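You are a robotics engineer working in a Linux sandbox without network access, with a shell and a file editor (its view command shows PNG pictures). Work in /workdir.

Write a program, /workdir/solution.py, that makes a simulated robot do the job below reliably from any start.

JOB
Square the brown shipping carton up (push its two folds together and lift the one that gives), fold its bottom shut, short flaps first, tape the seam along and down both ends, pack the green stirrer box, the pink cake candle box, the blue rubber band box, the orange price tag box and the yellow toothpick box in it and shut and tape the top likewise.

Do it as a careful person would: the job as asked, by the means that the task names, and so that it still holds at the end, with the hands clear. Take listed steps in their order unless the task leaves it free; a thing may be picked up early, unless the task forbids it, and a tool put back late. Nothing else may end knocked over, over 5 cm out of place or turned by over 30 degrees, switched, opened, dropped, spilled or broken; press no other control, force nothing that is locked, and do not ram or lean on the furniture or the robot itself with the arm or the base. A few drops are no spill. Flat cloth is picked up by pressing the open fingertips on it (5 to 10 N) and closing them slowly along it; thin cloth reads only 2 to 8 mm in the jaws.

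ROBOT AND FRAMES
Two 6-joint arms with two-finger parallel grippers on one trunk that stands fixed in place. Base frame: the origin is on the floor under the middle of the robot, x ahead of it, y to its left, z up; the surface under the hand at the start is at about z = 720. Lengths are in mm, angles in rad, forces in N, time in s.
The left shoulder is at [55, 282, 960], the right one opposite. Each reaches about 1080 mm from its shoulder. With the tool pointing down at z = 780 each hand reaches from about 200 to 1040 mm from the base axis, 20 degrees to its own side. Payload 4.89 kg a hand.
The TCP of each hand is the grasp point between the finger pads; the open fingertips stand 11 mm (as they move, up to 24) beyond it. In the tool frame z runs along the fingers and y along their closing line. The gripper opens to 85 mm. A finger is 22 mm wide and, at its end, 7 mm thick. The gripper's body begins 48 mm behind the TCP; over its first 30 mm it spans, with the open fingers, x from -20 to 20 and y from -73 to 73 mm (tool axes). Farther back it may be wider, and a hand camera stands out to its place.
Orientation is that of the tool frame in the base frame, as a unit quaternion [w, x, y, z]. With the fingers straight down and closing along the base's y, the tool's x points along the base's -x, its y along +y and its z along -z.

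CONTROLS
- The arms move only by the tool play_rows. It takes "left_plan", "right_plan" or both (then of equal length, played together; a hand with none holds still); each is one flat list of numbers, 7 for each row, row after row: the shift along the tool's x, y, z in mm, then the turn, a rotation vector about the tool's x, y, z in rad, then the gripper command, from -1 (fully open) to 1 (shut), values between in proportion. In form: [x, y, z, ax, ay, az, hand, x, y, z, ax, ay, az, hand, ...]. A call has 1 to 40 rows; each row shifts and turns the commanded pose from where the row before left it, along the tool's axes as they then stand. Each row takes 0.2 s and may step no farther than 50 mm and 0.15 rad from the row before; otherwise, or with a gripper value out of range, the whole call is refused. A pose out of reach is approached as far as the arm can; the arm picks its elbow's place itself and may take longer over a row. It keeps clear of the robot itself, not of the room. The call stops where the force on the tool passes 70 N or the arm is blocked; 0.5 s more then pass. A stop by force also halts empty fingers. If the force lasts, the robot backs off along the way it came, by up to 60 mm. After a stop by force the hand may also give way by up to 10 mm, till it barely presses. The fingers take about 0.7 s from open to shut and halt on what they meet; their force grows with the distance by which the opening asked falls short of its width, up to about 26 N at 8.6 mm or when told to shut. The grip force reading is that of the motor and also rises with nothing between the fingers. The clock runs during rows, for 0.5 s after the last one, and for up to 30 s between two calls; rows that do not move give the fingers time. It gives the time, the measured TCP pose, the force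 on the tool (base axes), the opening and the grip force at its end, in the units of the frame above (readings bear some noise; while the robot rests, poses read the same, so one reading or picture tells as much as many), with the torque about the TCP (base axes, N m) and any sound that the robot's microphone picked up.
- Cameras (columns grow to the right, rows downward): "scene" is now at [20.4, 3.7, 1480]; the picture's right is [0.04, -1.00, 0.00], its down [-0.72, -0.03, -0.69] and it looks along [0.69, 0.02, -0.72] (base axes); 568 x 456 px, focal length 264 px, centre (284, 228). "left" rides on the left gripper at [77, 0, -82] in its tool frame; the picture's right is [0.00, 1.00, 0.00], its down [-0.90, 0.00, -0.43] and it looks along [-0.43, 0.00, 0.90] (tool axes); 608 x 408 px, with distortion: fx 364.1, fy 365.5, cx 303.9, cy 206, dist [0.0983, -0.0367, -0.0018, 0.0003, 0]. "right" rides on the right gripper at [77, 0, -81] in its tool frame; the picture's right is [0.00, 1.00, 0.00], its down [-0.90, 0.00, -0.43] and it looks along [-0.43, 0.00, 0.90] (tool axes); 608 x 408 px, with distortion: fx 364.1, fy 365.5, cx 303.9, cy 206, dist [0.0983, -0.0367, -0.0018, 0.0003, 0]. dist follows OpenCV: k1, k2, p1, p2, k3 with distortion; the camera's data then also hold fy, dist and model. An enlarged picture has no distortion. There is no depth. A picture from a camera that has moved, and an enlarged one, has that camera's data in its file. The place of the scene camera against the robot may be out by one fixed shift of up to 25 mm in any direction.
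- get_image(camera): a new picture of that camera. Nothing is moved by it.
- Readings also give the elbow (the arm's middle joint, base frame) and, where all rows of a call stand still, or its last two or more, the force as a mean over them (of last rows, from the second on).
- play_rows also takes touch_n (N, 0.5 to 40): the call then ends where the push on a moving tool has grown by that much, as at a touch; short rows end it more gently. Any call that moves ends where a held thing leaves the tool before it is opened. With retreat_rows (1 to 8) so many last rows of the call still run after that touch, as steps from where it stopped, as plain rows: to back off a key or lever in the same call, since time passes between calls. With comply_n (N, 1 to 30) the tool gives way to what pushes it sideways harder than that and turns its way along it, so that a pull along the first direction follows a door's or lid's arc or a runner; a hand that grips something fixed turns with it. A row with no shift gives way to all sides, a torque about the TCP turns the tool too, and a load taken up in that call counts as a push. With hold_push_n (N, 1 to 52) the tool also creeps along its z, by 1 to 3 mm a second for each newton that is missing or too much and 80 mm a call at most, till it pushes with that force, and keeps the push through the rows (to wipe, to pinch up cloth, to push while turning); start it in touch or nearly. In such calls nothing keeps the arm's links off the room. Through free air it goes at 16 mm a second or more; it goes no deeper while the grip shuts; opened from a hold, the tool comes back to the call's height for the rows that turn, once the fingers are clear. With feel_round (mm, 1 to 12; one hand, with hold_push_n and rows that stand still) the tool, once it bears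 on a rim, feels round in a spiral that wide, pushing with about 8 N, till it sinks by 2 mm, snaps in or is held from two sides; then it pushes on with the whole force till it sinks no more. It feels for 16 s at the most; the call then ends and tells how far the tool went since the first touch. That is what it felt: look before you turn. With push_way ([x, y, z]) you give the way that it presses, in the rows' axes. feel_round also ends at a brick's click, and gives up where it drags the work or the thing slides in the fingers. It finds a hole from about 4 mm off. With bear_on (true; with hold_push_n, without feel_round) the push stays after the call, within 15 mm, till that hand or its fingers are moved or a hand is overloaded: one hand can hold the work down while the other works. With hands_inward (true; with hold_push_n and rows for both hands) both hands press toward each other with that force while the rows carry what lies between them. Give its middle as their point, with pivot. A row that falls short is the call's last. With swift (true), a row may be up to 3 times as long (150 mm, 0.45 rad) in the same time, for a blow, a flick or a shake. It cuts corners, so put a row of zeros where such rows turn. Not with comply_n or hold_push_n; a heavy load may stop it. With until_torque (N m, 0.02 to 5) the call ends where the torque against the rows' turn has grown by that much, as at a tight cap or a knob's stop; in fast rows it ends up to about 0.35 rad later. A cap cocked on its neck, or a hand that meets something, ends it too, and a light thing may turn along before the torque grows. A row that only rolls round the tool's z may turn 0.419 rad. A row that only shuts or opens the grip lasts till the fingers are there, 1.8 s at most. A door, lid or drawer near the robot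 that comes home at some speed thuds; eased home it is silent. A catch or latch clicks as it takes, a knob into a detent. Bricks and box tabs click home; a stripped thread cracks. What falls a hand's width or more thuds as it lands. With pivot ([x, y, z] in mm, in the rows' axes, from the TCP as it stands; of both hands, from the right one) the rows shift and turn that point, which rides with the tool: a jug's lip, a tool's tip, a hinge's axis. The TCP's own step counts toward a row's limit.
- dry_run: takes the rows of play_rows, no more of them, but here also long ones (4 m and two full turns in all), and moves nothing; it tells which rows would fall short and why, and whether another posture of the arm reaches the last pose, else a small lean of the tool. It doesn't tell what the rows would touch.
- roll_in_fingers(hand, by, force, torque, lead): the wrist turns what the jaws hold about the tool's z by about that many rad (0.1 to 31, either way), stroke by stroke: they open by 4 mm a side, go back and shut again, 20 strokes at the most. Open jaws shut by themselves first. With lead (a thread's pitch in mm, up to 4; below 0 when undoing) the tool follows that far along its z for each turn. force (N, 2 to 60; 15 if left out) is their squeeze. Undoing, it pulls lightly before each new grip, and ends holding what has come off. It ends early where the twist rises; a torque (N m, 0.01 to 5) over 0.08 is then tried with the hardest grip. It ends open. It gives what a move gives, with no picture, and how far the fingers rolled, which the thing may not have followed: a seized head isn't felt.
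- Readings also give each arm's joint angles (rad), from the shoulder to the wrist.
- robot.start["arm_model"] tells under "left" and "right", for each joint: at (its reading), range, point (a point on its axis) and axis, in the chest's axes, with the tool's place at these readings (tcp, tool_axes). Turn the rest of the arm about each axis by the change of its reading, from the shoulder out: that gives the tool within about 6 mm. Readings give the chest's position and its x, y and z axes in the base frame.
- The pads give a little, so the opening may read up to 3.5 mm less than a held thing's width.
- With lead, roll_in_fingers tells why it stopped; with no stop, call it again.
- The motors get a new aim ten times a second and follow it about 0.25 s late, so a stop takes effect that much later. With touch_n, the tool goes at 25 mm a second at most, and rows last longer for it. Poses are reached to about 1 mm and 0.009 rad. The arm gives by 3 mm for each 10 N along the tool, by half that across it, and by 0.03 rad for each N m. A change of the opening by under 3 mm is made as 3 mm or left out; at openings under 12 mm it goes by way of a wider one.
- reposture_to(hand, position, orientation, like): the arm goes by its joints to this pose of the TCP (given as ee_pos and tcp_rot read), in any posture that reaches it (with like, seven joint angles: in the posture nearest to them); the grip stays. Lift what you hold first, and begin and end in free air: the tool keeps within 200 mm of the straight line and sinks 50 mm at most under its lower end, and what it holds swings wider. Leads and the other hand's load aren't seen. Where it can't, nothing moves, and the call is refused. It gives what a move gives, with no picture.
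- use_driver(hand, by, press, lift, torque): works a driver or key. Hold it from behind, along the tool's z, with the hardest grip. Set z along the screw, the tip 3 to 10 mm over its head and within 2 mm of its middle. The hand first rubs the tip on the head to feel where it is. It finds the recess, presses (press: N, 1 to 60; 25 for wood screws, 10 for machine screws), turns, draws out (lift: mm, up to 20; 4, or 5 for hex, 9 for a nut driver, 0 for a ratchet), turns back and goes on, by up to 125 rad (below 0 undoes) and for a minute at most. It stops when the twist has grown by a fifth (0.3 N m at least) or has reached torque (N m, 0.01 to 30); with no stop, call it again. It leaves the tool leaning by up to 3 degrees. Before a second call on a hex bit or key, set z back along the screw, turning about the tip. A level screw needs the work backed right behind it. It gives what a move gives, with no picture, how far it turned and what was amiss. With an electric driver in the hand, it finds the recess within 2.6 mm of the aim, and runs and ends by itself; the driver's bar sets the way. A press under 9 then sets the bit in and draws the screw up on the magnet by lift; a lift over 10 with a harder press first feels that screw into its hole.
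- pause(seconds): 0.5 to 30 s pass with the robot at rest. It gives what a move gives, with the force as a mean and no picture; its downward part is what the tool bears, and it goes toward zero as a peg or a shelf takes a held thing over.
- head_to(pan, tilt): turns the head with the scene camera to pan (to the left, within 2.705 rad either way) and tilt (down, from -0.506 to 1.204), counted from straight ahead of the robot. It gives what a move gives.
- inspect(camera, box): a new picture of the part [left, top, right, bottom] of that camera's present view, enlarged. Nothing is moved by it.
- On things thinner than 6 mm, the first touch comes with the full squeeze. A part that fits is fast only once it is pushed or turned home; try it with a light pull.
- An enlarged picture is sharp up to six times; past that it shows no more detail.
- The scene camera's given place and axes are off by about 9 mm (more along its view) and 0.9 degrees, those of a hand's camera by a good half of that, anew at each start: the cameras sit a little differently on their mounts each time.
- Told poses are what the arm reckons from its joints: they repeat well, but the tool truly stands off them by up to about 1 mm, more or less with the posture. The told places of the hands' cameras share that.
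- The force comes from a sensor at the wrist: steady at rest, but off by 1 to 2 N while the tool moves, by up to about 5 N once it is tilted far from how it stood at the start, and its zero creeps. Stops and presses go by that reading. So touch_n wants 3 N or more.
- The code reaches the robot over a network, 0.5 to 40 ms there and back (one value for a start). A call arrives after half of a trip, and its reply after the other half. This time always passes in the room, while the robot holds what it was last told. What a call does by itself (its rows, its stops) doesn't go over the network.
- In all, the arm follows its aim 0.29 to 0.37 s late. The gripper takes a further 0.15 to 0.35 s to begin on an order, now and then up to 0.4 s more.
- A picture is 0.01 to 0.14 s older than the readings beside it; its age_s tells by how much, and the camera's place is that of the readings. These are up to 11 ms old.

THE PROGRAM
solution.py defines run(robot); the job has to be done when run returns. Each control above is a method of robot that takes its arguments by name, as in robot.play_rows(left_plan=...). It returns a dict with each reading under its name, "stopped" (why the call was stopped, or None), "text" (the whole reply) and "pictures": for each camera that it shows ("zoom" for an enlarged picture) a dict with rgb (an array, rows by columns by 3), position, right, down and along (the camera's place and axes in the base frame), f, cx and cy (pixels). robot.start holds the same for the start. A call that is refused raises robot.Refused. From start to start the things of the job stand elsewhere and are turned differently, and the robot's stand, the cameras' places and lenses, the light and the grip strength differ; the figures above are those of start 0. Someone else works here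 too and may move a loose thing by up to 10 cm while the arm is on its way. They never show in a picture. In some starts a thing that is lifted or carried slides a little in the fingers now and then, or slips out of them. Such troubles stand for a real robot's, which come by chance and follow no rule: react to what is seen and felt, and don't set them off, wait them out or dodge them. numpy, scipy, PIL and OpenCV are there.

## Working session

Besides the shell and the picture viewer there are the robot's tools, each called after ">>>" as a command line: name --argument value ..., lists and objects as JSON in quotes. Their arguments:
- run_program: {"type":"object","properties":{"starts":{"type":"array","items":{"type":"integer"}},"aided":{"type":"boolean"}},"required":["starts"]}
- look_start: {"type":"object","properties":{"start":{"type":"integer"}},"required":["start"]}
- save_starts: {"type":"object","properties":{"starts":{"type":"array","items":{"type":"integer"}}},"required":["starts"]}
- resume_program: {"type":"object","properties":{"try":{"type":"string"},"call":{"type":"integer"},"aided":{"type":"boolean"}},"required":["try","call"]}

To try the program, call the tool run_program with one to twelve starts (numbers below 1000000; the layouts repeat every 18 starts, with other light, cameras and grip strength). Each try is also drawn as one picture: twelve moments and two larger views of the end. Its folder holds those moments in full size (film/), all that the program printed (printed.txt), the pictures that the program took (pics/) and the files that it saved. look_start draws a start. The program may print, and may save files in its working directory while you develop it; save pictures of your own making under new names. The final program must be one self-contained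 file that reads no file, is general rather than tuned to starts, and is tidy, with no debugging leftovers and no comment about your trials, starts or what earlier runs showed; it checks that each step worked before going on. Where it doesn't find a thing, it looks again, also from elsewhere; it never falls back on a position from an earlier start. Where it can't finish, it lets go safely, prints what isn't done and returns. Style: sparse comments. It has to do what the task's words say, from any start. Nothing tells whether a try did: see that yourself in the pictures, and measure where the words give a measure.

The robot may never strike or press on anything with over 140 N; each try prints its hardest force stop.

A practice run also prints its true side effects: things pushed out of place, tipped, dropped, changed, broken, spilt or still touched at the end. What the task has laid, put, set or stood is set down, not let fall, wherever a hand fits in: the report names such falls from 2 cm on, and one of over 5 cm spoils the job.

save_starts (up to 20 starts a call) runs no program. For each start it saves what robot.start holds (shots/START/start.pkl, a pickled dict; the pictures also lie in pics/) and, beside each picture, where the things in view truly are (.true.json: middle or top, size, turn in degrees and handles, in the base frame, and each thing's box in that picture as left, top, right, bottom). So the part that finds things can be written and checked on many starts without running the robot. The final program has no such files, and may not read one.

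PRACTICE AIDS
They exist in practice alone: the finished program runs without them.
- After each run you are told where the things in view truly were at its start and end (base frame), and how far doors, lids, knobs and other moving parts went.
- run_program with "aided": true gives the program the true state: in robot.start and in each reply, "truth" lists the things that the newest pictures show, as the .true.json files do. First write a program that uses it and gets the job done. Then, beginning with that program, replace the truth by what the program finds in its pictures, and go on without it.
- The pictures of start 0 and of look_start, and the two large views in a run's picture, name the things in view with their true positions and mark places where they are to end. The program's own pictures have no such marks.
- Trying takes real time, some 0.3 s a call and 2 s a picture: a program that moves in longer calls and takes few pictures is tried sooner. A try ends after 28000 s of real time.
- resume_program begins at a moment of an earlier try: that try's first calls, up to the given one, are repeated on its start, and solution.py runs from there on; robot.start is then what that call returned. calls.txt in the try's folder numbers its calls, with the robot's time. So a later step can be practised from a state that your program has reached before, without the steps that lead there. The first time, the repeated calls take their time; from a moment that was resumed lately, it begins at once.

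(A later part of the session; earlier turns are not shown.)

```bash
cd /workdir; sed -n 960,1469p solution.py
```

```text
        self.both(palms(raised(goal, -0.5), 90 + roll, hold, 90), step=3)
        self.both(palms(goal, 90 + roll, 85, 90), step=6)
        self.both(palms(raised(goal, 100), 10, 120))

    def stand_bottom_up(self):
        self.tumble(self.box, self.at_spot(OPEN_END), END_WALL, OPEN_END)
        self.park()
        self.box = self.see_standing(self.at_spot(OPEN_END), 0, 0)

    def turn_over(self):
        self.park()
        self.tumble(self.see_standing(self.box), self.at_spot(END_WALL), OPEN_END, END_WALL)
        lying, _ = self.see_carton(lying_model(SHUT_END), self.at_spot(END_WALL), (0,))
        self.tumble(lying, self.at_spot(SHUT_END), END_WALL, SHUT_END, -60, 15)
        self.park()
        self.box = self.see_standing(self.at_spot(SHUT_END), 0, 0)

    # ---- flaps

    def rest_beside(self, *hands):
        self.arms.move(**{h: (self.box(-20, SIDE[h] * 250, OPEN_END + 80), flat_side(h)) for h in hands or HANDS})

    def spread(self):
        """Bends the long flaps outward, which makes room for the hands' cameras."""
        box = self.box

        def inside(angle, radius=50., clear=0.):
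            out, up = on_flap(angle, radius) - V(clear, 0)
            return [tip_at(box(0, SIDE[h] * (HALF_Y + out), LONG_HINGE + up), box.R @ flat_side(h, 22), SHUT, 11)
                    for h in HANDS]

        self.both(inside(0, 130, 0), inside(0, 90, 16), inside(0, 50, 16))
        self.both(*map(inside, arc(0, 100)), step=15)
        self.both(*map(inside, arc(100, 40, 10)), inside(15, 130))
        self.rest_beside()

    def gather(self):
        """Brings the spread long flaps upright again."""
        a, box = self.arms, self.box

        def outside(angle, clear=0.):
            inward, up = on_flap(angle, 58) - V(clear, 0)
            return [tip_at(box(0, SIDE[h] * (HALF_Y - inward), LONG_HINGE + up), box.R @ flat_side(h, 3), SHUT, -11)
                    for h in HANDS]

        self.both([shifted(p, 90 * UP) for p in outside(-65, 12)], outside(-65, 12))
        self.both(*map(outside, arc(-65, 6)), step=12)
        a.rest(4)
        self.both(*map(outside, arc(6, -45, 10)), [shifted(p, 80 * UP) for p in outside(-45, 12)])

    def set_flaps(self, bend, angle):
        """Bends the long flaps till they are seen to rest near this angle."""
        for _ in range(3):
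            bend()
            self.box = self.see_standing(self.box, angle, angle)
            if np.all(abs(self.box.flaps - angle) < 20):
                return
        raise Trouble('the long flaps do not stay as they were bent')

    def shut(self):
        """Folds the short flaps, then the long ones; ends with the left hand holding both long flaps down."""
        a, box = self.arms, self.box

        def near(angle, radius=62., clear=0.):
            inward, up = on_flap(angle, radius) - V(clear, 0)
            return tip_at(box(inward - HALF_X, 34, SHORT_HINGE + up), box.R @ flat_side('left', 12), OPEN, 11, -OPEN / 2)

        def far(angle, radius=44., clear=0.):
            inward, up = on_flap(angle, radius) - V(clear, 0)
            return tip_at(box(HALF_X - inward, -40, SHORT_HINGE + up), box.R @ flat_side('right', 12), SHUT, 11, 6.5)

        def backing(angle, radius=48., clear=0.):
            inward, up = on_flap(angle, radius) - V(clear, 0)
            aside = np.interp(angle, [8, 48], [11, 0])  # keeps this wrist off the other arm's elbow
            R = box.R @ Ry(angle) @ Rx(-aside) @ Ry(-42 - angle) @ DOWN
            return tip_at(box(inward - HALF_X, -5, SHORT_HINGE + up), R, 54., -11)

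        a.move(left=[shifted(backing(0, 90, 50), V(0, 120, 0)), backing(0, 60, 40), backing(0, 48, 16)],
               right=[shifted(far(0, 100), V(-40, -160, 0)), shifted(far(0, 50, 20), V(0, -100, 0)), far(0, 44, 20)])
        a.move(left=[backing(t) for t in np.r_[0, arc(0, 48)]], right=[far(t) for t in np.r_[0, arc(0, 48)]], step=10)
        a.move(right=[far(t) for t in arc(48, 94)], step=15)
        a.move(left=[backing(t) for t in arc(48, 8, 10)] + [backing(0, 110, 20), near(0, 125, 10), near(0, 52, 10)])
        a.move(left=[near(t, np.interp(t, [0, 48], [52, 62])) for t in arc(0, 90, 7)], step=15)
        a.move(right=[far(94, 44), shifted(far(90), V(0, -5, 95))], left=shifted(near(90), -3.5 * UP))

        def right_flap(angle, press):
            """The fingers' end bears on the flap's top edge, which keeps the carton from sliding away."""
            lean = np.clip(33 - angle, 22, 55)
            radius = np.interp(angle, [50, 90], [FLAP, 50])
            touch = min(11, (FLAP - radius) / sin(angle + lean)) if angle + lean < 90 else -11
            off = SKIN + touch * cos(angle + lean)
            inward, up = radius * sin(angle) - off * cos(angle), radius * cos(angle) + off * sin(angle)
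            R = box.R @ flat_side('right', lean)
            return tip_at(box(30, inward - HALF_Y, LONG_HINGE + up) + press * R[:, 2], R, SHUT)

        left_start, right_start = box.flaps
        start = right_flap(right_start, -30)
        a.move(right=[(V(*start[0][:2], box.o[2] + OPEN_END + 70), start[1]), start, right_flap(right_start, -8)])
        a.move(right=right_flap(right_start, 3.5), step=3)
        for angles in (arc(right_start, 20, 5), arc(20, 50, 6), arc(50, 90, 6)):
            a.move(right=[right_flap(t, 3.5) for t in angles], step=15)
        a.move(right=a.by('right', -3.5 * UP), step=3)

        def left_flap(angle, clear=0.):
            inward, up = on_flap(angle, np.interp(angle, [20, 80], [58, 45])) - V(clear, 0)
            return tip_at(box(-80, HALF_Y - inward, LONG_HINGE + up), box.R @ Ry(-30) @ DOWN, 54., 11, 27)

        start = left_flap(left_start, 14)
        a.move(left=[a.by('left', V(0, 8, 100)), (V(*start[0][:2], box.o[2] + OPEN_END + 45), *start[1:]), start])
        free = a.force('left')
        a.move(left=[left_flap(t) for t in arc(left_start, 40)], step=15)
        a.move(left=[left_flap(t) for t in arc(40, 90)] + [shifted(left_flap(90), -6 * UP)], step=15)
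        a.move(right=a.by('right', V(0, -50, 70)))
        self.bear(free, 17)
        a.move(right=looking_at(box(30, 0, SHUT_END), flat_side('right', 15), 330) + (OPEN,))
        if abs(a.pose('left')[0][2] - left_flap(90)[0][2]) > 9:
            raise Trouble('the flaps do not lie flat')
        self.box = self.see_standing(box, hands=HANDS)

    # ---- taping

    def see_gun(self):
        a, e = self.arms, self.eyes
        for _ in range(4):
            guess = self.gun.o if self.gun else self.boards['right'](50, -170)
            a.move(right=looking_at(guess, Rz(-20) @ DOWN, 330 if self.gun else 450) + (OPEN,))
            self.gun = e.gun(*e.hands('right'))
            if self.gun:
                return self.gun
            a.move(right=(V(660, -260, TABLE + 450), DOWN))
            self.gun = e.gun(e.table()) or e.gun(*e.hands('right'))
        raise Trouble('the tape gun was not found')

    def take_gun(self):
        a, e = self.arms, self.eyes
        for _ in range(5):
            gun = self.see_gun()
            # Turned to the right as far as it may be, so that the wrist keeps off the wall.
            p, R = gun(*GUN_GRIP), Rz(np.clip(-7, gun.yaw - 15, gun.yaw)) @ GUN_AXES
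            above, close = (p + V(20, 50, 105), R, 60.), (p + V(-10, 0, 50), R, 60.)
            a.move(right=above)
            view, = e.hands('right')
            if view.share(view.mask('red'), gun(*HUB) + grid([-20, 0, 20], [-20, 0, 20], [0])) < 0.6:
                continue
            a.move(right=close)
            if not a.move(right=(p,), step=20, touch=8):
                a.grip('right', SHUT)
            if abs(a.gap('right') - HANDLE_GAP) > 3:
                a.grip('right', 60.)
                a.move(right=[close, above])
                continue
            upright = V(self.edge + 170, self.lane - 185, TABLE + 420), Ry(85) @ Rx(90) @ GUN_AXES
            way = [(p, R), (p + V(0, 0, 50), R), (p + V(20, 60, 95), R), upright]
            self.gun_place, self.gun_way, self.put_back = self.gun_place or gun, self.gun_way or way, self.put_gun
            for pose in way[1:]:
                if self.has_gun():
                    a.move(right=pose)
            if self.has_gun():
                return
        raise Trouble('the tape gun could not be taken')

    def has_gun(self):
        if self.arms.gap('right') < HANDLE_GAP - 7:
            self.put_back = None
        return self.put_back is not None

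    def put_gun(self):
        a, self.put_back = self.arms, None
        p = self.gun_way[0][0]
        a.move(right=self.gun_way[:0:-1] + [(p + 24 * UP,)])
        for _ in range(3):  # a gun that hangs nose down touches early and swings level
            a.move(right=(p - 10 * UP,), step=3, touch=4)
            if a.aim['right'][0][2] < p[2] + 5:
                break
        a.grip('right', 60.)
        a.move(right=[(p + V(-10, 0, 50),), (p + V(20, 50, 105),), (p + V(20, 150, 200), DOWN)])

    def settle_gun(self):
        """Lays the gun down anew if it has come to lie off its place."""
        for tries in range(3):
            if self.see_gun().near(self.gun_place, 36, 25):
                return
            if tries < 2:
                self.take_gun()
                self.put_gun()
        raise Trouble('the tape gun lies off its place')

    def bear(self, free, force):
        """The left hand presses down with this force."""
        a = self.arms
        for _ in range(6):
            missing = force - (a.force('left') - free)[2]
            if abs(missing) < 2:
                break
            a.move(left=a.by('left', -np.clip(missing / 2.4, -4, 4) * UP), step=4)
        self.holding = a.aim['left']

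    def hold(self, pose, force):
        """The left hand comes down on the shut flaps."""
        a = self.arms
        a.move(left=[shifted(pose, 50 * UP), shifted(pose, 12 * UP)])
        free = a.force('left')
        a.move(left=shifted(pose, -3 * UP), step=4)
        self.bear(free, force)

    def hold_seam(self):
        self.hold(tip_at(self.box(-80, 0, SHUT_END), self.box.R @ Ry(-30) @ DOWN, 54., 11), 17)

    def gun_in_hand(self):
        """How far the gun has turned between the fingers, and the way from its roller to the grip."""
        a = self.arms
        for shift in (V(0, 0, 0), V(-40, -40, -20), V(20, -50, 30)):
            a.move(right=shifted(self.gun_way[-1], shift))
            a.rest()
            p, R = a.pose('right')
            axes, lever = R @ GUN_AXES.T, ROLLER - GUN_GRIP
            off = self.eyes.roller(p + axes @ lever, axes)
            if off is not None:
                lever += V(off[0], 0, off[1])
                sag = np.degrees(np.arctan2(-lever[2], lever[0]))
                return sag, -Ry(-sag) @ lever

    def ready_gun(self):
        """Has the gun in hand; takes it anew where it sits badly."""
        for tries in range(3):
            if not self.has_gun():
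                self.take_gun()
            seat = self.gun_in_hand()
            if seat and (abs(seat[0]) < 6.5 or tries == 2):
                return seat
            if self.has_gun():
                self.put_gun()
        raise Trouble('the roller of the tape gun is not to be seen')

    def draw_strip(self, sag, lever):
        """One strip toward the robot: up the far end, along the seam, down the near end. False if none came off."""
        a, box = self.arms, self.box
        end, top, low = END_WALL + ROLLER_R, SHUT_END + ROLLER_R, SHUT_END - 58
        a.move(left=self.holding, step=4)  # any stop in between has eased this hand too

        def gun(x, z, lean):
            axes = box.R @ Ry(90 - lean) @ Rx(90)
            return box(x, 0, z) + axes @ lever, axes @ Ry(-sag) @ GUN_AXES, SHUT

        def roller():
            p, R = a.pose('right')
            return box.local(p - R @ (Ry(-sag) @ GUN_AXES).T @ lever)

        def roll(stations, into, give, off):
            """Runs the roller through (x, z, lean, force); off is how far the aim lies inside the face."""
            for i, (x, z, lean, force) in enumerate(stations):
                for _ in range(9):
                    a.move(right=gun(*V(x, z) + off * into, lean), step=7)
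                    push = -(box.R.T @ (a.force('right') - free))[[0, 2]] @ into
                    off += give * np.clip(force - push, -4, 4) + (2 if push < 1 else 0)
                    if abs(force - push) < 1.5 or i and push > 3:
                        break
                else:
                    raise Trouble('the roller does not bear on the carton')
            return off

        a.move(right=[gun(end + 14, top + 35, 5), gun(end + 14, low, 5)])
        free = a.force('right')
        roll([(end, z, 5, 5.5) for z in (low, low + 18, low + 36, low + 50)], V(-1, 0), 1.4, 4)
        far = roller()[0] - ROLLER_R + 2.5
        a.move(right=[gun(far + 14, low + 52, 5), gun(far + 14, top + 6, 5), gun(far - 10, top + 6, 8)], step=7)
        free = a.force('right')
        down = roll([(far - x, top, 8, 9) for x in (10, 45, 75, 105, 135)], V(0, -1), 0.42, 2)
        beside = box(40, 165, SHUT_END + 95), box.R @ flat_side('left', 25), OPEN
        a.move(left=[a.by('left', V(-15, 0, 40)), shifted(beside, V(-110, 0, 0)), beside])
        if not self.eyes.taped(*self.eyes.hands('left'), box, range(45, 100, 10), [0]).any():
            a.move(left=[shifted(beside, V(-110, 0, 0)), (box(-110, 40, SHUT_END + 80), box.R @ Ry(-30) @ DOWN, 54.)])
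            self.hold_seam()
            a.move(right=gun(far - 120, top + 45, 5))
            return False
        leaning = (145, 12, 8.5), (165, 24, 8), (185, 36, 7), (205, 48, 6.5)
        down = roll([(far - x, top, lean, force) for x, lean, force in leaning], V(0, -1), 0.45, down)
        self.hold(tip_at(box(35, 40, SHUT_END), box.R @ flat_side('left', 25), 54., 11), 16)
        near = far - 2 * END_WALL
        a.move(right=[gun(near - 10, top - down, 48), gun(near - 20, top - down - 2, 48),
                      gun(near - 20, SHUT_END - 6, 48)], step=5)
        free = a.force('right')
        roll([(near - ROLLER_R, z, 48, 5.5) for z in (SHUT_END - 7, low + 36, low + 18, low)], V(1, 0), 1.1, 4)
        a.move(right=[gun(near - 26, low, 48), gun(near - 38, low + 12, 36), gun(near - 38, SHUT_END - 10, 22),
                      gun(near - 35, top + 45, 5)], step=25)
        a.move(left=[a.by('left', V(0, 10, 30)), a.by('left', V(-40, 170, 100))])
        a.move(right=self.gun_way[-1])
        return True

    def strip_lies(self):
        """Whether tape shows along the seam and down both ends."""
        a, e = self.arms, self.eyes
        self.box = box = self.see_standing(self.box)
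        view = e.scene(standing_model(box.o[2] - TABLE)((*box.o[:2], box.yaw, 0)), 10)
        if not (e.taped(view, box, range(-98, 99, 7), [0]).all() and e.taped(view, box, [-END_WALL], range(-38, -7, 5)).all()):
            return False
        beside, R = a.aim['left'], box.R @ Ry(-25) @ Rz(180) @ DOWN
        a.move(left=(box(END_WALL + 58, 95, SHUT_END + 160) - R @ CAMERA, R, SHUT))
        far_end = e.taped(*e.hands('left'), box, [END_WALL], range(-38, -13, 6)).mean() > 0.5
        a.move(left=beside)
        return far_end

    def tape(self):
        a = self.arms
        for _ in range(3):
            seat = self.ready_gun()
            try:
                if not self.draw_strip(*seat):
                    continue
            except Trouble:
                if self.has_gun():
                    raise
                a.move(right=a.by('right', 80 * UP))
                continue
            if self.strip_lies():
                return self.put_gun()
            a.move(left=(self.box(-110, 40, SHUT_END + 90), self.box.R @ Ry(-30) @ DOWN, 54.))
            self.hold_seam()
        raise Trouble('the tape does not lie along the whole seam')

    # ---- packing

    def seek(self, name, tops, stage):
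        """Looks for one of the goods, more thoroughly at each stage."""
        a, e = self.arms, self.eyes
        levels = BOARD_TOP, TABLE
        if stage == 0:
            return e.goods(name, [e.table()], enough=0.7)
        if stage == 2:
            a.move(left=(self.box(0, 0, OPEN_END + 90), flat_side('left'), OPEN))
            views, levels = e.hands('left'), {TABLE + 4 * SKIN, *tops.values()}
        else:
            out, z = 260 if stage == 1 else 190, CARRY + 50 * stage
            a.move(**{h: (V(min(self.boards[h].o[0], 800), self.lane + SIDE[h] * out, z), flat_side(h), OPEN) for h in HANDS})
            views = e.hands(*HANDS) + [e.table()]
        found = e.goods(name, views, levels, fallen=True)
        self.rest_beside()
        return found

    def clears(self, pose):
        """Whether the hand keeps off the open carton and its spread flaps."""
        x, y, z = self.box.local(pose[0] + HAND_OUTLINE @ pose[1].T).T
        return not np.any((abs(x) < END_WALL + 6) & (abs(y) < HALF_Y + 8 + np.clip(z - 30, 0, 52)) & (z < OPEN_END))

    def grasp(self, hand, thing, size, along=0., play=15.):
        """The poses above and at a box, to take it across its width; they lean as far as reach and room need."""
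        level = thing.R @ Rz(wrap(thing.yaw + 90 - 30 * SIDE[hand]) + 30 * SIDE[hand] - thing.yaw) @ flat_side(hand)
        for about_x, about_y in sorted(product(range(-24, 25, 3), range(-33, 34, 3)), key=np.linalg.norm):
            p, R, _ = tip_at(thing(along, 0, size[2] / 2 - BITE), level @ Rx(about_x) @ Ry(about_y), size[1])
            poses = [(p - back * R[:, 2], R, min(OPEN, size[1] + play + abs(about_x) / 3)) for back in (105, 40, 0)]
            if all(in_reach(hand, pose) and self.clears(pose) for pose in poses):
                return poses

    def nudge(self, hand, thing, size, way):
        """Presses the fingertips on a box and slides it off what crowds it; returns where it should be now."""
        a, shift = self.arms, 28 * way * V(1, 1, 0)
        on_top = tip_at(thing(0, 0, size[2] / 2) - size[1] / 5 * way, a.aim[hand][1], SHUT)
        a.go(hand, [shifted(on_top, 50 * UP), shifted(on_top, 14 * UP)], step=20)
        if a.go(hand, shifted(on_top, -10 * UP), step=3, touch=3):
            a.go(hand, [a.by(hand, -2 * UP), a.by(hand, shift - 2 * UP)], step=6)
        a.go(hand, a.by(hand, 40 * UP))
        return Frame(thing.o + shift, thing.yaw)

    def pick(self, hand, name, thing, size):
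        """Takes the box and lifts it; returns its size and its seat in the hand, or None."""
        a, e = self.arms, self.eyes
        hover = lambda point: a.go(hand, (V(min(point[0], 820), point[1], CARRY), flat_side(hand)))
        seat, way_out, play = None, None, 15
        hover(thing.o)
        for _ in range(7):
            poses = self.grasp(hand, thing, size)
            if not poses:
                break
            a.go(hand, poses[0])
            view, = e.hands(hand)
            before, (thing, size) = thing, e.goods_near(name, thing, size, view) or (None, size)
            poses = thing and self.grasp(hand, thing, size, e.room(thing, size, view), play)
            if not poses:
                break
            if way_out is not None and thing.near(before, 5, 6):
                thing, way_out, play = self.nudge(hand, thing, size, way_out), None, 23
                continue
            way_out = None
            if not thing.near(before, 14, 12):
                continue
            above, close, at = poses
            a.go(hand, close)
            free = a.moment(hand)
            if a.go(hand, at, step=15, touch=5):
                way_out = at[1][:, 1] * np.sign((a.moment(hand) - free) @ at[1][:, 0])
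                continue
            a.grip(hand, SHUT)
            if abs(a.gap(hand) - size[1] + 1.5) < 4:
                x, _, z = thing.R[:, 0] @ at[1]
                seat = np.r_[(thing.o - at[0]) @ at[1] * V(1, 0, 1), np.degrees(np.arctan(-z / x))]
                self.put_back = lambda: self.set_down(hand, above[:2], at, size)
                a.go(hand, above[:2], step=30)
                break
            a.grip(hand, at[2])
        if a.aim[hand][0][2] < TABLE + 100:
            a.go(hand, (a.aim[hand][0] - 80 * a.aim[hand][1][:, 2],))
        hover(a.aim[hand][0])
        if seat is not None and a.gap(hand) > size[1] - 7:
            return size, seat

    def set_down(self, hand, above, at, size):
        a = self.arms
        a.go(hand, [(V(*a.aim[hand][0][:2], CARRY),), (V(*above[0][:2], CARRY),), above])
        a.go(hand, at[:2], step=10, touch=3)
        a.grip(hand, size[1] + 12.)
        a.go(hand, [above, (V(*above[0][:2], CARRY),)])

    def place(self, hand, name, size, seat, end, level):
        """Sets the held box down across the carton, at one end; returns where it is seen there."""
        a, e = self.arms, self.eyes
        for tries in range(3):
            self.box = box = self.see_standing(self.box, *self.box.flaps)
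            over = V(*box(-25, 0)[:2], CARRY), box.R @ flat_side(hand)
            a.go(hand, over)
            if a.gap(hand) < size[1] - 7:
                return None
            seat = e.held(name, size, hand, seat)
            if abs(seat[0]) > 24 or abs(seat[3]) > 30:
                break
            tilt, play = np.clip(seat[3], -6, 6), max(0, 62 - size[0] / 2)
            aside = np.clip(SIDE[hand] * seat[0], -play, play)
            lying = Frame(V(*box(end * min(46, 70 - size[1] / 2), aside)[:2], level + size[2] / 2), box.yaw + 90)
            # The hand leans toward the middle, so that its body clears the end wall.
            for lean in (7, 11, 15)[:2 + end]:
                R = box.R @ Ry(-lean * end) @ flat_side(hand) @ Ry(-tilt)
                p = lying.o + UP * (1.5 + size[1] / 2 * sin(lean) + size[0] / 2 * abs(sin(seat[3] - tilt))) - R @ seat[:3]
                if in_reach(hand, (p, R)):
                    break
            above = p - 105 * R[:, 2], R
            a.go(hand, above, step=25)
            a.go(hand, (p,), step=15, touch=3.5)
            short = a.aim[hand][0][2] - p[2]
            if short < 10 + 4 * tries:
                a.grip(hand, size[1] + 6.)
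                self.put_back = None
                a.go(hand, [(a.aim[hand][0] - 30 * R[:, 2],), above, over], step=30)
                a.go(hand, shifted(over, 25 * UP) + (OPEN,))
                return e.goods_near(name, lying, size, *e.hands(hand))
            a.go(hand, [above, over], step=25)
            self.rest_beside(hand)
        self.put_back()

    def pack(self):
        """Two stacks, one on each of the bottom's short flaps."""
        self.set_flaps(self.spread, -47)
        tops = {end: TABLE + 4 * SKIN for end in (1, -1)}
        for name, end in zip(GOODS, (1, -1, 1, -1, -1)):
            found, stage = None, 0
            for _ in range(16):
                if not found:
                    found, stage = self.seek(name, tops, stage % 4), stage + 1
                    continue
                thing, size = found
                x, y, _ = self.box.local(thing.o)
                if abs(x) < HALF_X and abs(y) < HALF_Y:
                    break
                if tops[end] + size[2] > TABLE + SHUT_END + SHORT_HINGE:
                    end = min(tops, key=tops.get)
                hand, found = 'left' if y > 0 else 'right', None
                held = self.pick(hand, name, thing, size)
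                if held:
                    found, stage = self.place(hand, name, *held, end, tops[end]), 2
                self.put_back = None
                self.rest_beside(hand)
            else:
                raise Trouble('the %s box could not be packed' % name)
            points = corners([block(thing.o, thing.R, size)])
            for side in tops:
                if (side * self.box.local(points)[:, 0]).max() > 22:
                    stacked = tops[side] + size[2]
                    tops[side] = stacked if abs(points[:, 2].max() - stacked) < 8 else max(tops[side], points[:, 2].max())
        self.box = self.see_standing(self.box, *self.box.flaps)
        self.set_flaps(self.gather, -10)

    def let_go(self):
        """Lays down what is held and takes the hands away."""
        a = self.arms
        raised = lambda hand: a.go(hand, a.by(hand, UP * np.clip(TABLE + 330 - a.aim[hand][0][2], 40, 180)), step=20)
        for action in (lambda: raised('right'), lambda: raised('left'), self.put_back):
            try:
                action and action()
            except (Trouble, a.robot.Refused) as trouble:
                print('While letting go:', trouble)


def run(robot):
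    job = Job(robot)
    steps = [('find the things', job.survey),
             ('square the carton up', job.square_up),
             ('stand it bottom up', job.stand_bottom_up),
             ('shut the bottom', job.shut),
             ('tape the bottom', job.tape),
             ('turn it over', job.turn_over),
             ('pack the goods', job.pack),
             ('shut the top', job.shut),
             ('tape the top', job.tape),
             ('put the tape gun back', job.settle_gun)]
    for i, (_, step) in enumerate(steps):
        try:
            step()
        except Exception as trouble:
            job.let_go()
            print('Stopped: %s. Not done: %s.' % (trouble, ', '.join(name for name, _ in steps[i:])))
            return
    print('The carton is packed, shut and taped.')
```

>>> run_program --starts '[2106,2125,2144,2163,2182,2201,2220,2239,2258,2277,2296,2315]'

```text
start 2106: the program ran to its end; ended at 641 s after 401 calls; force stops 0; side effects: none; picture: runs/047_start2106/film.png
truly, at the start (base frame, mm): brown shipping carton middle [739.0, 10.0, 722.0], turned -96.0 degrees; green stirrer box middle [625.0, 222.0, 747.0], turned -92.0 degrees; brown shipping carton inside top [695.0, 14.0, 793.0], turned -96.0 degrees; pink cake candle box middle [710.0, 222.0, 745.0], turned -86.0 degrees; blue rubber band box middle [755.0, -306.0, 749.0], turned -96.0 degrees; orange price tag box middle [792.0, 222.0, 746.0], turned -93.0 degrees; yellow toothpick box middle [665.0, -302.0, 747.0], turned -90.0 degrees; short goods board middle [713.0, -304.0, 726.0], turned -93.0 degrees; red tape gun middle [758.0, -478.0, 749.0], turned 8.0 degrees; brown shipping carton right wall middle [722.0, -165.0, 724.0], turned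 to 2.0 degrees (shut 90.0, open 0.0); brown shipping carton right bottom flap middle [640.0, -156.0, 724.0], turned to -0.0 degrees (shut 90.0, open 0.0); long goods board middle [750.0, 222.0, 730.0], turned -90.0 degrees; brown shipping carton back wall middle [726.0, -129.0, 731.0], turned to 178.0 degrees (shut 90.0, open 0.0); brown shipping carton right top flap middle [804.0, -172.0, 724.0], turned to -0.0 degrees (shut 90.0, open 0.0); brown shipping carton back bottom flap middle [640.0, -121.0, 731.0], turned to 0.0 degrees (shut 90.0, open 0.0); brown shipping carton back top flap middle [812.0, -138.0, 731.0], turned to 0.0 degrees (shut 90.0, open 0.0)
truly, at the end (base frame, mm): brown shipping carton middle [693.0, 20.0, 772.0], turned -4.0 degrees; green stirrer box middle [740.0, -55.0, 742.0], turned -94.0 degrees; brown shipping carton front top flap middle [690.0, -16.0, 823.0], turned to 90.3 degrees (shut 90.0, open 0.0); red tape gun middle [766.0, -496.0, 749.0], turned -8.0 degrees; long goods board middle [750.0, 222.0, 730.0], turned -90.0 degrees; brown shipping carton left top flap middle [620.0, -46.0, 819.0], turned to 90.0 degrees (shut 90.0, open 0.0); brown shipping carton right top flap middle [762.0, -59.0, 819.0], turned to 90.0 degrees (shut 90.0, open 0.0); brown shipping carton back top flap middle [691.0, -88.0, 823.0], turned to 90.2 degrees (shut 90.0, open 0.0); rubber ball middle [875.0, 222.0, 754.0], turned -90.0 degrees; brown shipping carton left wall middle [584.0, -45.0, 772.0], turned to 87.3 degrees (shut 90.0, open 0.0); brown shipping carton right wall middle [797.0, -60.0, 772.0], turned to 87.3 degrees (shut 90.0, open 0.0); short goods board middle [713.0, -304.0, 726.0], turned -93.0 degrees; brown shipping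 carton left bottom flap middle [620.0, -46.0, 725.0], turned to 89.7 degrees (shut 90.0, open 0.0); brown shipping carton right bottom flap middle [762.0, -59.0, 725.0], turned to 89.7 degrees (shut 90.0, open 0.0); brown shipping carton back wall middle [689.0, -124.0, 772.0], turned to 92.7 degrees (shut 90.0, open 0.0)
truly, parts that move: brown shipping carton right wall turns from 90 (shut) to 0 (open) degrees: 2 at the start, 2 to 134.8 on the way, 87.3 at the end; brown shipping carton right bottom flap turns from 90 (shut) to 0 (open) degrees: -0 at the start, -0 to 90.8 on the way, 89.7 at the end; brown shipping carton back wall turns from 90 (shut) to 0 (open) degrees: 178 at the start, 45.2 to 178 on the way, 92.7 at the end; brown shipping carton right top flap turns from 90 (shut) to 0 (open) degrees: -0 at the start, -0 to 90.8 on the way, 90 at the end; brown shipping carton back bottom flap turns from 90 (shut) to 0 (open) degrees: 0 at the start, 0 to 90.4 on the way, 90 at the end; brown shipping carton back top flap turns from 90 (shut) to 0 (open) degrees: 0 at the start, -93.9 to 90.3 on the way, 90.2 at the end; brown shipping carton left bottom flap turns from 90 (shut) to 0 (open) degrees: 0 at the start, 0 to 92.1 on the way, 89.7 at the end; brown shipping carton left wall turns from 90 (shut) to 0 (open) degrees: 2 at the start, 2 to 134.8 on the way, 87.3 at the end
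The carton is packed, shut and taped.

start 2125: the program ran to its end; ended at 626 s after 393 calls; force stops 0; side effects: none; picture: runs/047_start2125/film.png
truly, at the start (base frame, mm): brown shipping carton middle [808.0, -48.0, 722.0], turned -91.0 degrees; green stirrer box middle [722.0, 189.0, 747.0], turned -95.0 degrees; brown shipping carton inside top [764.0, -47.0, 793.0], turned -91.0 degrees; pink cake candle box middle [807.0, 184.0, 745.0], turned -89.0 degrees; blue rubber band box middle [836.0, -373.0, 749.0], turned -100.0 degrees; orange price tag box middle [950.0, 115.0, 746.0], turned 2.0 degrees; yellow toothpick box middle [747.0, -362.0, 747.0], turned -94.0 degrees; brown shipping carton right bottom flap middle [723.0, -222.0, 724.0], turned to -0.0 degrees (shut 90.0, open 0.0); brown shipping carton back bottom flap middle [719.0, -186.0, 731.0], turned to 0.0 degrees (shut 90.0, open 0.0); short goods board middle [795.0, -368.0, 726.0], turned -97.0 degrees; brown shipping carton left bottom flap middle [727.0, -11.0, 728.0], turned to 0.0 degrees (shut 90.0, open 0.0); brown shipping carton right wall middle [805.0, -223.0, 724.0], turned to 2.0 degrees (shut 90.0, open 0.0); brown shipping carton back wall middle [806.0, -188.0, 731.0], turned to 178.0 degrees (shut 90.0, open 0.0); brown shipping carton front bottom flap middle [722.0, -47.0, 722.0], turned to 0.0 degrees (shut 90.0, open 0.0); long goods board middle [846.0, 181.0, 730.0], turned -93.0 degrees; brown shipping carton left wall middle [809.0, -13.0, 728.0], turned to 2.0 degrees (shut 90.0, open 0.0)
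truly, at the end (base frame, mm): brown shipping carton middle [756.0, -33.0, 772.0], turned -3.0 degrees; brown shipping carton front top flap middle [754.0, -69.0, 823.0], turned to 90.3 degrees (shut 90.0, open 0.0); red tape gun middle [847.0, -531.0, 749.0], turned -7.0 degrees; long goods board middle [846.0, 181.0, 730.0], turned -93.0 degrees; brown shipping carton left top flap middle [684.0, -99.0, 819.0], turned to 90.0 degrees (shut 90.0, open 0.0); brown shipping carton right top flap middle [826.0, -110.0, 819.0], turned to 90.0 degrees (shut 90.0, open 0.0); brown shipping carton back top flap middle [756.0, -141.0, 823.0], turned to 90.2 degrees (shut 90.0, open 0.0); brown shipping carton front bottom flap middle [754.0, -69.0, 722.0], turned to 90.0 degrees (shut 90.0, open 0.0); short goods board middle [795.0, -368.0, 726.0], turned -97.0 degrees; brown shipping carton left wall middle [648.0, -99.0, 772.0], turned to 87.3 degrees (shut 90.0, open 0.0); brown shipping carton right wall middle [861.0, -111.0, 772.0], turned to 87.3 degrees (shut 90.0, open 0.0); rubber ball middle [971.0, 174.0, 754.0], turned -93.0 degrees; brown shipping carton back wall middle [754.0, -177.0, 772.0], turned to 92.7 degrees (shut 90.0, open 0.0)
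truly, parts that move: brown shipping carton right bottom flap turns from 90 (shut) to 0 (open) degrees: -0 at the start, -0 to 91.3 on the way, 89.7 at the end; brown shipping carton back bottom flap turns from 90 (shut) to 0 (open) degrees: 0 at the start, 0 to 90.4 on the way, 90 at the end; brown shipping carton left bottom flap turns from 90 (shut) to 0 (open) degrees: 0 at the start, 0 to 93.1 on the way, 89.7 at the end; brown shipping carton right wall turns from 90 (shut) to 0 (open) degrees: 2 at the start, 2 to 134.9 on the way, 87.3 at the end; brown shipping carton back wall turns from 90 (shut) to 0 (open) degrees: 178 at the start, 45.1 to 178 on the way, 92.7 at the end; brown shipping carton front bottom flap turns from 90 (shut) to 0 (open) degrees: 0 at the start, 0 to 90.3 on the way, 90 at the end; brown shipping carton left wall turns from 90 (shut) to 0 (open) degrees: 2 at the start, 2 to 134.9 on the way, 87.3 at the end; brown shipping carton left top flap turns from 90 (shut) to 0 (open) degrees: 0 at the start, 0 to 90.1 on the way, 90 at the end
The carton is packed, shut and taped.

start 2144: the program ran to its end; ended at 621 s after 385 calls; force stops 0; side effects: none; picture: runs/047_start2144/film.png
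truly, at the start (base frame, mm): brown shipping carton middle [763.0, 9.0, 722.0], turned -90.0 degrees; green stirrer box middle [623.0, 222.0, 747.0], turned -94.0 degrees; brown shipping carton inside top [718.0, 9.0, 793.0], turned -90.0 degrees; pink cake candle box middle [708.0, 219.0, 745.0], turned -88.0 degrees; blue rubber band box middle [718.0, -304.0, 749.0], turned -91.0 degrees; orange price tag box middle [862.0, 269.0, 746.0], turned 177.0 degrees; yellow toothpick box middle [628.0, -307.0, 747.0], turned -85.0 degrees; long goods board middle [748.0, 217.0, 730.0], turned -92.0 degrees; brown shipping carton back bottom flap middle [676.0, -131.0, 731.0], turned to 0.0 degrees (shut 90.0, open 0.0); short goods board middle [676.0, -306.0, 726.0], turned -88.0 degrees; rubber ball middle [873.0, 212.0, 754.0], turned -92.0 degrees; brown shipping carton left bottom flap middle [680.0, 45.0, 728.0], turned to 0.0 degrees (shut 90.0, open 0.0); brown shipping carton back wall middle [762.0, -131.0, 731.0], turned to 178.0 degrees (shut 90.0, open 0.0); brown shipping carton front bottom flap middle [676.0, 9.0, 722.0], turned to 0.0 degrees (shut 90.0, open 0.0); brown shipping carton left wall middle [763.0, 44.0, 728.0], turned to 2.0 degrees (shut 90.0, open 0.0)
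truly, at the end (base frame, mm): brown shipping carton middle [690.0, 17.0, 772.0], turned -4.0 degrees; brown shipping carton front top flap middle [688.0, -18.0, 823.0], turned to 90.3 degrees (shut 90.0, open 0.0); red tape gun middle [765.0, -489.0, 749.0], turned -6.0 degrees; long goods board middle [748.0, 217.0, 730.0], turned -92.0 degrees; brown shipping carton left top flap middle [618.0, -48.0, 819.0], turned to 90.0 degrees (shut 90.0, open 0.0); brown shipping carton right top flap middle [760.0, -60.0, 819.0], turned to 90.0 degrees (shut 90.0, open 0.0); rubber ball middle [873.0, 212.0, 754.0], turned -92.0 degrees; brown shipping carton back top flap middle [690.0, -91.0, 823.0], turned to 90.2 degrees (shut 90.0, open 0.0); brown shipping carton left wall middle [582.0, -48.0, 772.0], turned to 87.3 degrees (shut 90.0, open 0.0); brown shipping carton right wall middle [795.0, -61.0, 772.0], turned to 87.3 degrees (shut 90.0, open 0.0); short goods board middle [676.0, -306.0, 726.0], turned -88.0 degrees; brown shipping carton back wall middle [687.0, -126.0, 772.0], turned to 92.7 degrees (shut 90.0, open 0.0)
truly, parts that move: brown shipping carton back bottom flap turns from 90 (shut) to 0 (open) degrees: 0 at the start, 0 to 90.4 on the way, 90 at the end; brown shipping carton left bottom flap turns from 90 (shut) to 0 (open) degrees: 0 at the start, 0 to 92.9 on the way, 89.7 at the end; brown shipping carton back wall turns from 90 (shut) to 0 (open) degrees: 178 at the start, 45.4 to 178 on the way, 92.7 at the end; brown shipping carton front bottom flap turns from 90 (shut) to 0 (open) degrees: 0 at the start, 0 to 90.3 on the way, 90 at the end; brown shipping carton left wall turns from 90 (shut) to 0 (open) degrees: 2 at the start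, 2 to 134.6 on the way, 87.3 at the end; brown shipping carton right bottom flap turns from 90 (shut) to 0 (open) degrees: -0 at the start, -0 to 92.3 on the way, 89.7 at the end; brown shipping carton left top flap turns from 90 (shut) to 0 (open) degrees: 0 at the start, 0 to 90 on the way, 90 at the end; brown shipping carton right wall turns from 90 (shut) to 0 (open) degrees: 2 at the start, 2 to 134.6 on the way, 87.3 at the end
The carton is packed, shut and taped.

start 2163: the program ran to its end; ended at 593 s after 370 calls; force stops 0; side effects: none; picture: runs/047_start2163/film.png
truly, at the start (base frame, mm): brown shipping carton middle [736.0, 7.0, 722.0], turned -92.0 degrees; green stirrer box middle [618.0, 225.0, 747.0], turned -96.0 degrees; brown shipping carton inside top [691.0, 8.0, 793.0], turned -92.0 degrees; pink cake candle box middle [702.0, 219.0, 745.0], turned -90.0 degrees; blue rubber band box middle [711.0, -306.0, 749.0], turned -87.0 degrees; orange price tag box middle [809.0, 297.0, 744.0], turned -56.0 degrees; yellow toothpick box middle [622.0, -316.0, 747.0], turned -81.0 degrees; short goods board middle [670.0, -311.0, 726.0], turned -84.0 degrees; long goods board middle [742.0, 217.0, 730.0], turned -94.0 degrees; brown shipping carton right bottom flap middle [648.0, -166.0, 724.0], turned to -0.0 degrees (shut 90.0, open 0.0); brown shipping carton back bottom flap middle [645.0, -131.0, 731.0], turned to 0.0 degrees (shut 90.0, open 0.0); brown shipping carton right wall middle [730.0, -169.0, 724.0], turned to 2.0 degrees (shut 90.0, open 0.0); brown shipping carton back wall middle [731.0, -133.0, 731.0], turned to 178.0 degrees (shut 90.0, open 0.0); rubber ball middle [867.0, 208.0, 754.0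], turned -94.0 degrees; brown shipping carton right top flap middle [813.0, -171.0, 724.0], turned to -0.0 degrees (shut 90.0, open 0.0); brown shipping carton back top flap middle [818.0, -136.0, 731.0], turned to 0.0 degrees (shut 90.0, open 0.0)
truly, at the end (base frame, mm): brown shipping carton middle [695.0, 17.0, 772.0], turned -4.0 degrees; brown shipping carton front top flap middle [692.0, -19.0, 823.0], turned to 90.3 degrees (shut 90.0, open 0.0); long goods board middle [742.0, 217.0, 730.0], turned -94.0 degrees; red tape gun middle [761.0, -490.0, 749.0], turned -6.0 degrees; brown shipping carton left top flap middle [622.0, -49.0, 819.0], turned to 90.0 degrees (shut 90.0, open 0.0); brown shipping carton right top flap middle [764.0, -61.0, 819.0], turned to 90.0 degrees (shut 90.0, open 0.0); rubber ball middle [867.0, 208.0, 754.0], turned -94.0 degrees; brown shipping carton back top flap middle [694.0, -91.0, 823.0], turned to 90.2 degrees (shut 90.0, open 0.0); brown shipping carton left wall middle [586.0, -49.0, 772.0], turned to 87.3 degrees (shut 90.0, open 0.0); short goods board middle [670.0, -311.0, 726.0], turned -84.0 degrees; brown shipping carton right wall middle [800.0, -62.0, 772.0], turned to 87.3 degrees (shut 90.0, open 0.0); brown shipping carton left bottom flap middle [622.0, -49.0, 725.0], turned to 89.7 degrees (shut 90.0, open 0.0); brown shipping carton back wall middle [692.0, -127.0, 772.0], turned to 92.7 degrees (shut 90.0, open 0.0)
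truly, parts that move: brown shipping carton right bottom flap turns from 90 (shut) to 0 (open) degrees: -0 at the start, -0 to 93.3 on the way, 89.7 at the end; brown shipping carton back bottom flap turns from 90 (shut) to 0 (open) degrees: 0 at the start, 0 to 90.4 on the way, 90 at the end; brown shipping carton right wall turns from 90 (shut) to 0 (open) degrees: 2 at the start, 2 to 134.7 on the way, 87.3 at the end; brown shipping carton back wall turns from 90 (shut) to 0 (open) degrees: 178 at the start, 45.3 to 178 on the way, 92.7 at the end; brown shipping carton right top flap turns from 90 (shut) to 0 (open) degrees: -0 at the start, -0 to 91.3 on the way, 90 at the end; brown shipping carton back top flap turns from 90 (shut) to 0 (open) degrees: 0 at the start, -95 to 90.4 on the way, 90.2 at the end; brown shipping carton left bottom flap turns from 90 (shut) to 0 (open) degrees: 0 at the start, 0 to 92.3 on the way, 89.7 at the end; brown shipping carton left wall turns from 90 (shut) to 0 (open) degrees: 2 at the start, 2 to 134.7 on the way, 87.3 at the end
The carton is packed, shut and taped.

start 2182: the program ran to its end; ended at 597 s after 382 calls; force stops 0; side effects: none; picture: runs/047_start2182/film.png
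truly, at the start (base frame, mm): brown shipping carton middle [849.0, -99.0, 722.0], turned -93.0 degrees; green stirrer box middle [709.0, 123.0, 747.0], turned -94.0 degrees; brown shipping carton inside top [805.0, -96.0, 793.0], turned -93.0 degrees; pink cake candle box middle [794.0, 120.0, 745.0], turned -88.0 degrees; blue rubber band box middle [828.0, -400.0, 749.0], turned -95.0 degrees; orange price tag box middle [875.0, 71.0, 746.0], turned -115.0 degrees; yellow toothpick box middle [739.0, -396.0, 747.0], turned -89.0 degrees; long goods board middle [834.0, 118.0, 730.0], turned -92.0 degrees; brown shipping carton right bottom flap middle [756.0, -269.0, 724.0], turned to -0.0 degrees (shut 90.0, open 0.0); brown shipping carton back bottom flap middle [754.0, -234.0, 731.0], turned to 0.0 degrees (shut 90.0, open 0.0); short goods board middle [787.0, -398.0, 726.0], turned -92.0 degrees; rubber ball middle [959.0, 114.0, 754.0], turned -92.0 degrees; brown shipping carton left bottom flap middle [769.0, -59.0, 728.0], turned to 0.0 degrees (shut 90.0, open 0.0); brown shipping carton back wall middle [841.0, -239.0, 731.0], turned to 178.0 degrees (shut 90.0, open 0.0); brown shipping carton front bottom flap middle [763.0, -94.0, 722.0], turned to 0.0 degrees (shut 90.0, open 0.0); brown shipping carton left wall middle [851.0, -64.0, 728.0], turned to 2.0 degrees (shut 90.0, open 0.0)
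truly, at the end (base frame, mm): brown shipping carton middle [755.0, -47.0, 772.0], turned -4.0 degrees; brown shipping carton front top flap middle [753.0, -83.0, 823.0], turned to 90.3 degrees (shut 90.0, open 0.0); long goods board middle [834.0, 118.0, 730.0], turned -92.0 degrees; red tape gun middle [853.0, -589.0, 749.0], turned -8.0 degrees; brown shipping carton left top flap middle [683.0, -112.0, 819.0], turned to 90.0 degrees (shut 90.0, open 0.0); brown shipping carton right top flap middle [824.0, -125.0, 819.0], turned to 90.0 degrees (shut 90.0, open 0.0); brown shipping carton back top flap middle [754.0, -155.0, 823.0], turned to 90.2 degrees (shut 90.0, open 0.0); brown shipping carton front bottom flap middle [753.0, -83.0, 722.0], turned to 90.0 degrees (shut 90.0, open 0.0); rubber ball middle [959.0, 114.0, 754.0], turned -92.0 degrees; brown shipping carton left wall middle [647.0, -111.0, 772.0], turned to 87.3 degrees (shut 90.0, open 0.0); brown shipping carton right wall middle [860.0, -126.0, 772.0], turned to 87.3 degrees (shut 90.0, open 0.0); short goods board middle [787.0, -398.0, 726.0], turned -92.0 degrees; brown shipping carton back wall middle [752.0, -191.0, 772.0], turned to 92.7 degrees (shut 90.0, open 0.0)
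truly, parts that move: brown shipping carton right bottom flap turns from 90 (shut) to 0 (open) degrees: -0 at the start, -0 to 91.8 on the way, 89.7 at the end; brown shipping carton back bottom flap turns from 90 (shut) to 0 (open) degrees: 0 at the start, 0 to 90.4 on the way, 90 at the end; brown shipping carton left bottom flap turns from 90 (shut) to 0 (open) degrees: 0 at the start, 0 to 91.6 on the way, 89.7 at the end; brown shipping carton back wall turns from 90 (shut) to 0 (open) degrees: 178 at the start, 45.5 to 178 on the way, 92.7 at the end; brown shipping carton front bottom flap turns from 90 (shut) to 0 (open) degrees: 0 at the start, 0 to 90.3 on the way, 90 at the end; brown shipping carton left wall turns from 90 (shut) to 0 (open) degrees: 2 at the start, 2 to 134.5 on the way, 87.3 at the end; brown shipping carton right wall turns from 90 (shut) to 0 (open) degrees: 2 at the start, 2 to 134.5 on the way, 87.3 at the end; brown shipping carton back top flap turns from 90 (shut) to 0 (open) degrees: 0 at the start, -92.2 to 90.3 on the way, 90.2 at the end
The carton is packed, shut and taped.

start 2201: the program ran to its end; ended at 647 s after 403 calls; force stops 0; side effects: none; picture: runs/047_start2201/film.png
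truly, at the start (base frame, mm): green stirrer box middle [675.0, 222.0, 747.0], turned -92.0 degrees; brown shipping carton inside top [710.0, 22.0, 793.0], turned -88.0 degrees; pink cake candle box middle [760.0, 222.0, 745.0], turned -86.0 degrees; blue rubber band box middle [753.0, -305.0, 749.0], turned -96.0 degrees; orange price tag box middle [842.0, 222.0, 746.0], turned -93.0 degrees; yellow toothpick box middle [663.0, -301.0, 747.0], turned -90.0 degrees; brown shipping carton back bottom flap middle [672.0, -119.0, 731.0], turned to 0.0 degrees (shut 90.0, open 0.0); short goods board middle [711.0, -303.0, 726.0], turned -93.0 degrees; brown shipping carton back wall middle [759.0, -116.0, 731.0], turned to 178.0 degrees (shut 90.0, open 0.0); brown shipping carton front bottom flap middle [668.0, 21.0, 722.0], turned to 0.0 degrees (shut 90.0, open 0.0); brown shipping carton back top flap middle [845.0, -113.0, 731.0], turned to 0.0 degrees (shut 90.0, open 0.0); lid front flap middle [431.0, 642.0, 644.0], turned to 16.5 degrees (shut 74.0, open 0.0); brown shipping carton left bottom flap middle [671.0, 56.0, 728.0], turned to 0.0 degrees (shut 90.0, open 0.0); lid front flap middle [432.0, 640.0, 639.0], turned to 9.6 degrees (shut 74.0, open 0.0); lid right corner tab middle [287.0, 638.0, 645.0], turned to -0.0 degrees (shut 85.0, open 0.0); lid front flap middle [430.0, 640.0, 634.0], turned to 4.6 degrees (shut 74.0, open 0.0)
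truly, at the end (base frame, mm): brown shipping carton middle [705.0, 22.0, 772.0], turned -4.0 degrees; brown shipping carton front top flap middle [703.0, -13.0, 823.0], turned to 90.3 degrees (shut 90.0, open 0.0); red tape gun middle [819.0, -489.0, 749.0], turned -6.0 degrees; long goods board middle [800.0, 222.0, 730.0], turned -90.0 degrees; brown shipping carton left top flap middle [633.0, -44.0, 819.0], turned to 90.0 degrees (shut 90.0, open 0.0); brown shipping carton right top flap middle [775.0, -56.0, 819.0], turned to 90.0 degrees (shut 90.0, open 0.0); brown shipping carton back top flap middle [705.0, -86.0, 823.0], turned to 90.2 degrees (shut 90.0, open 0.0); brown shipping carton front bottom flap middle [703.0, -13.0, 722.0], turned to 90.0 degrees (shut 90.0, open 0.0); brown shipping carton left wall middle [597.0, -43.0, 772.0], turned to 87.3 degrees (shut 90.0, open 0.0); brown shipping carton right wall middle [810.0, -56.0, 772.0], turned to 87.3 degrees (shut 90.0, open 0.0); short goods board middle [711.0, -303.0, 726.0], turned -93.0 degrees; rubber ball middle [925.0, 222.0, 754.0], turned -90.0 degrees; brown shipping carton back wall middle [702.0, -122.0, 772.0], turned to 92.7 degrees (shut 90.0, open 0.0)
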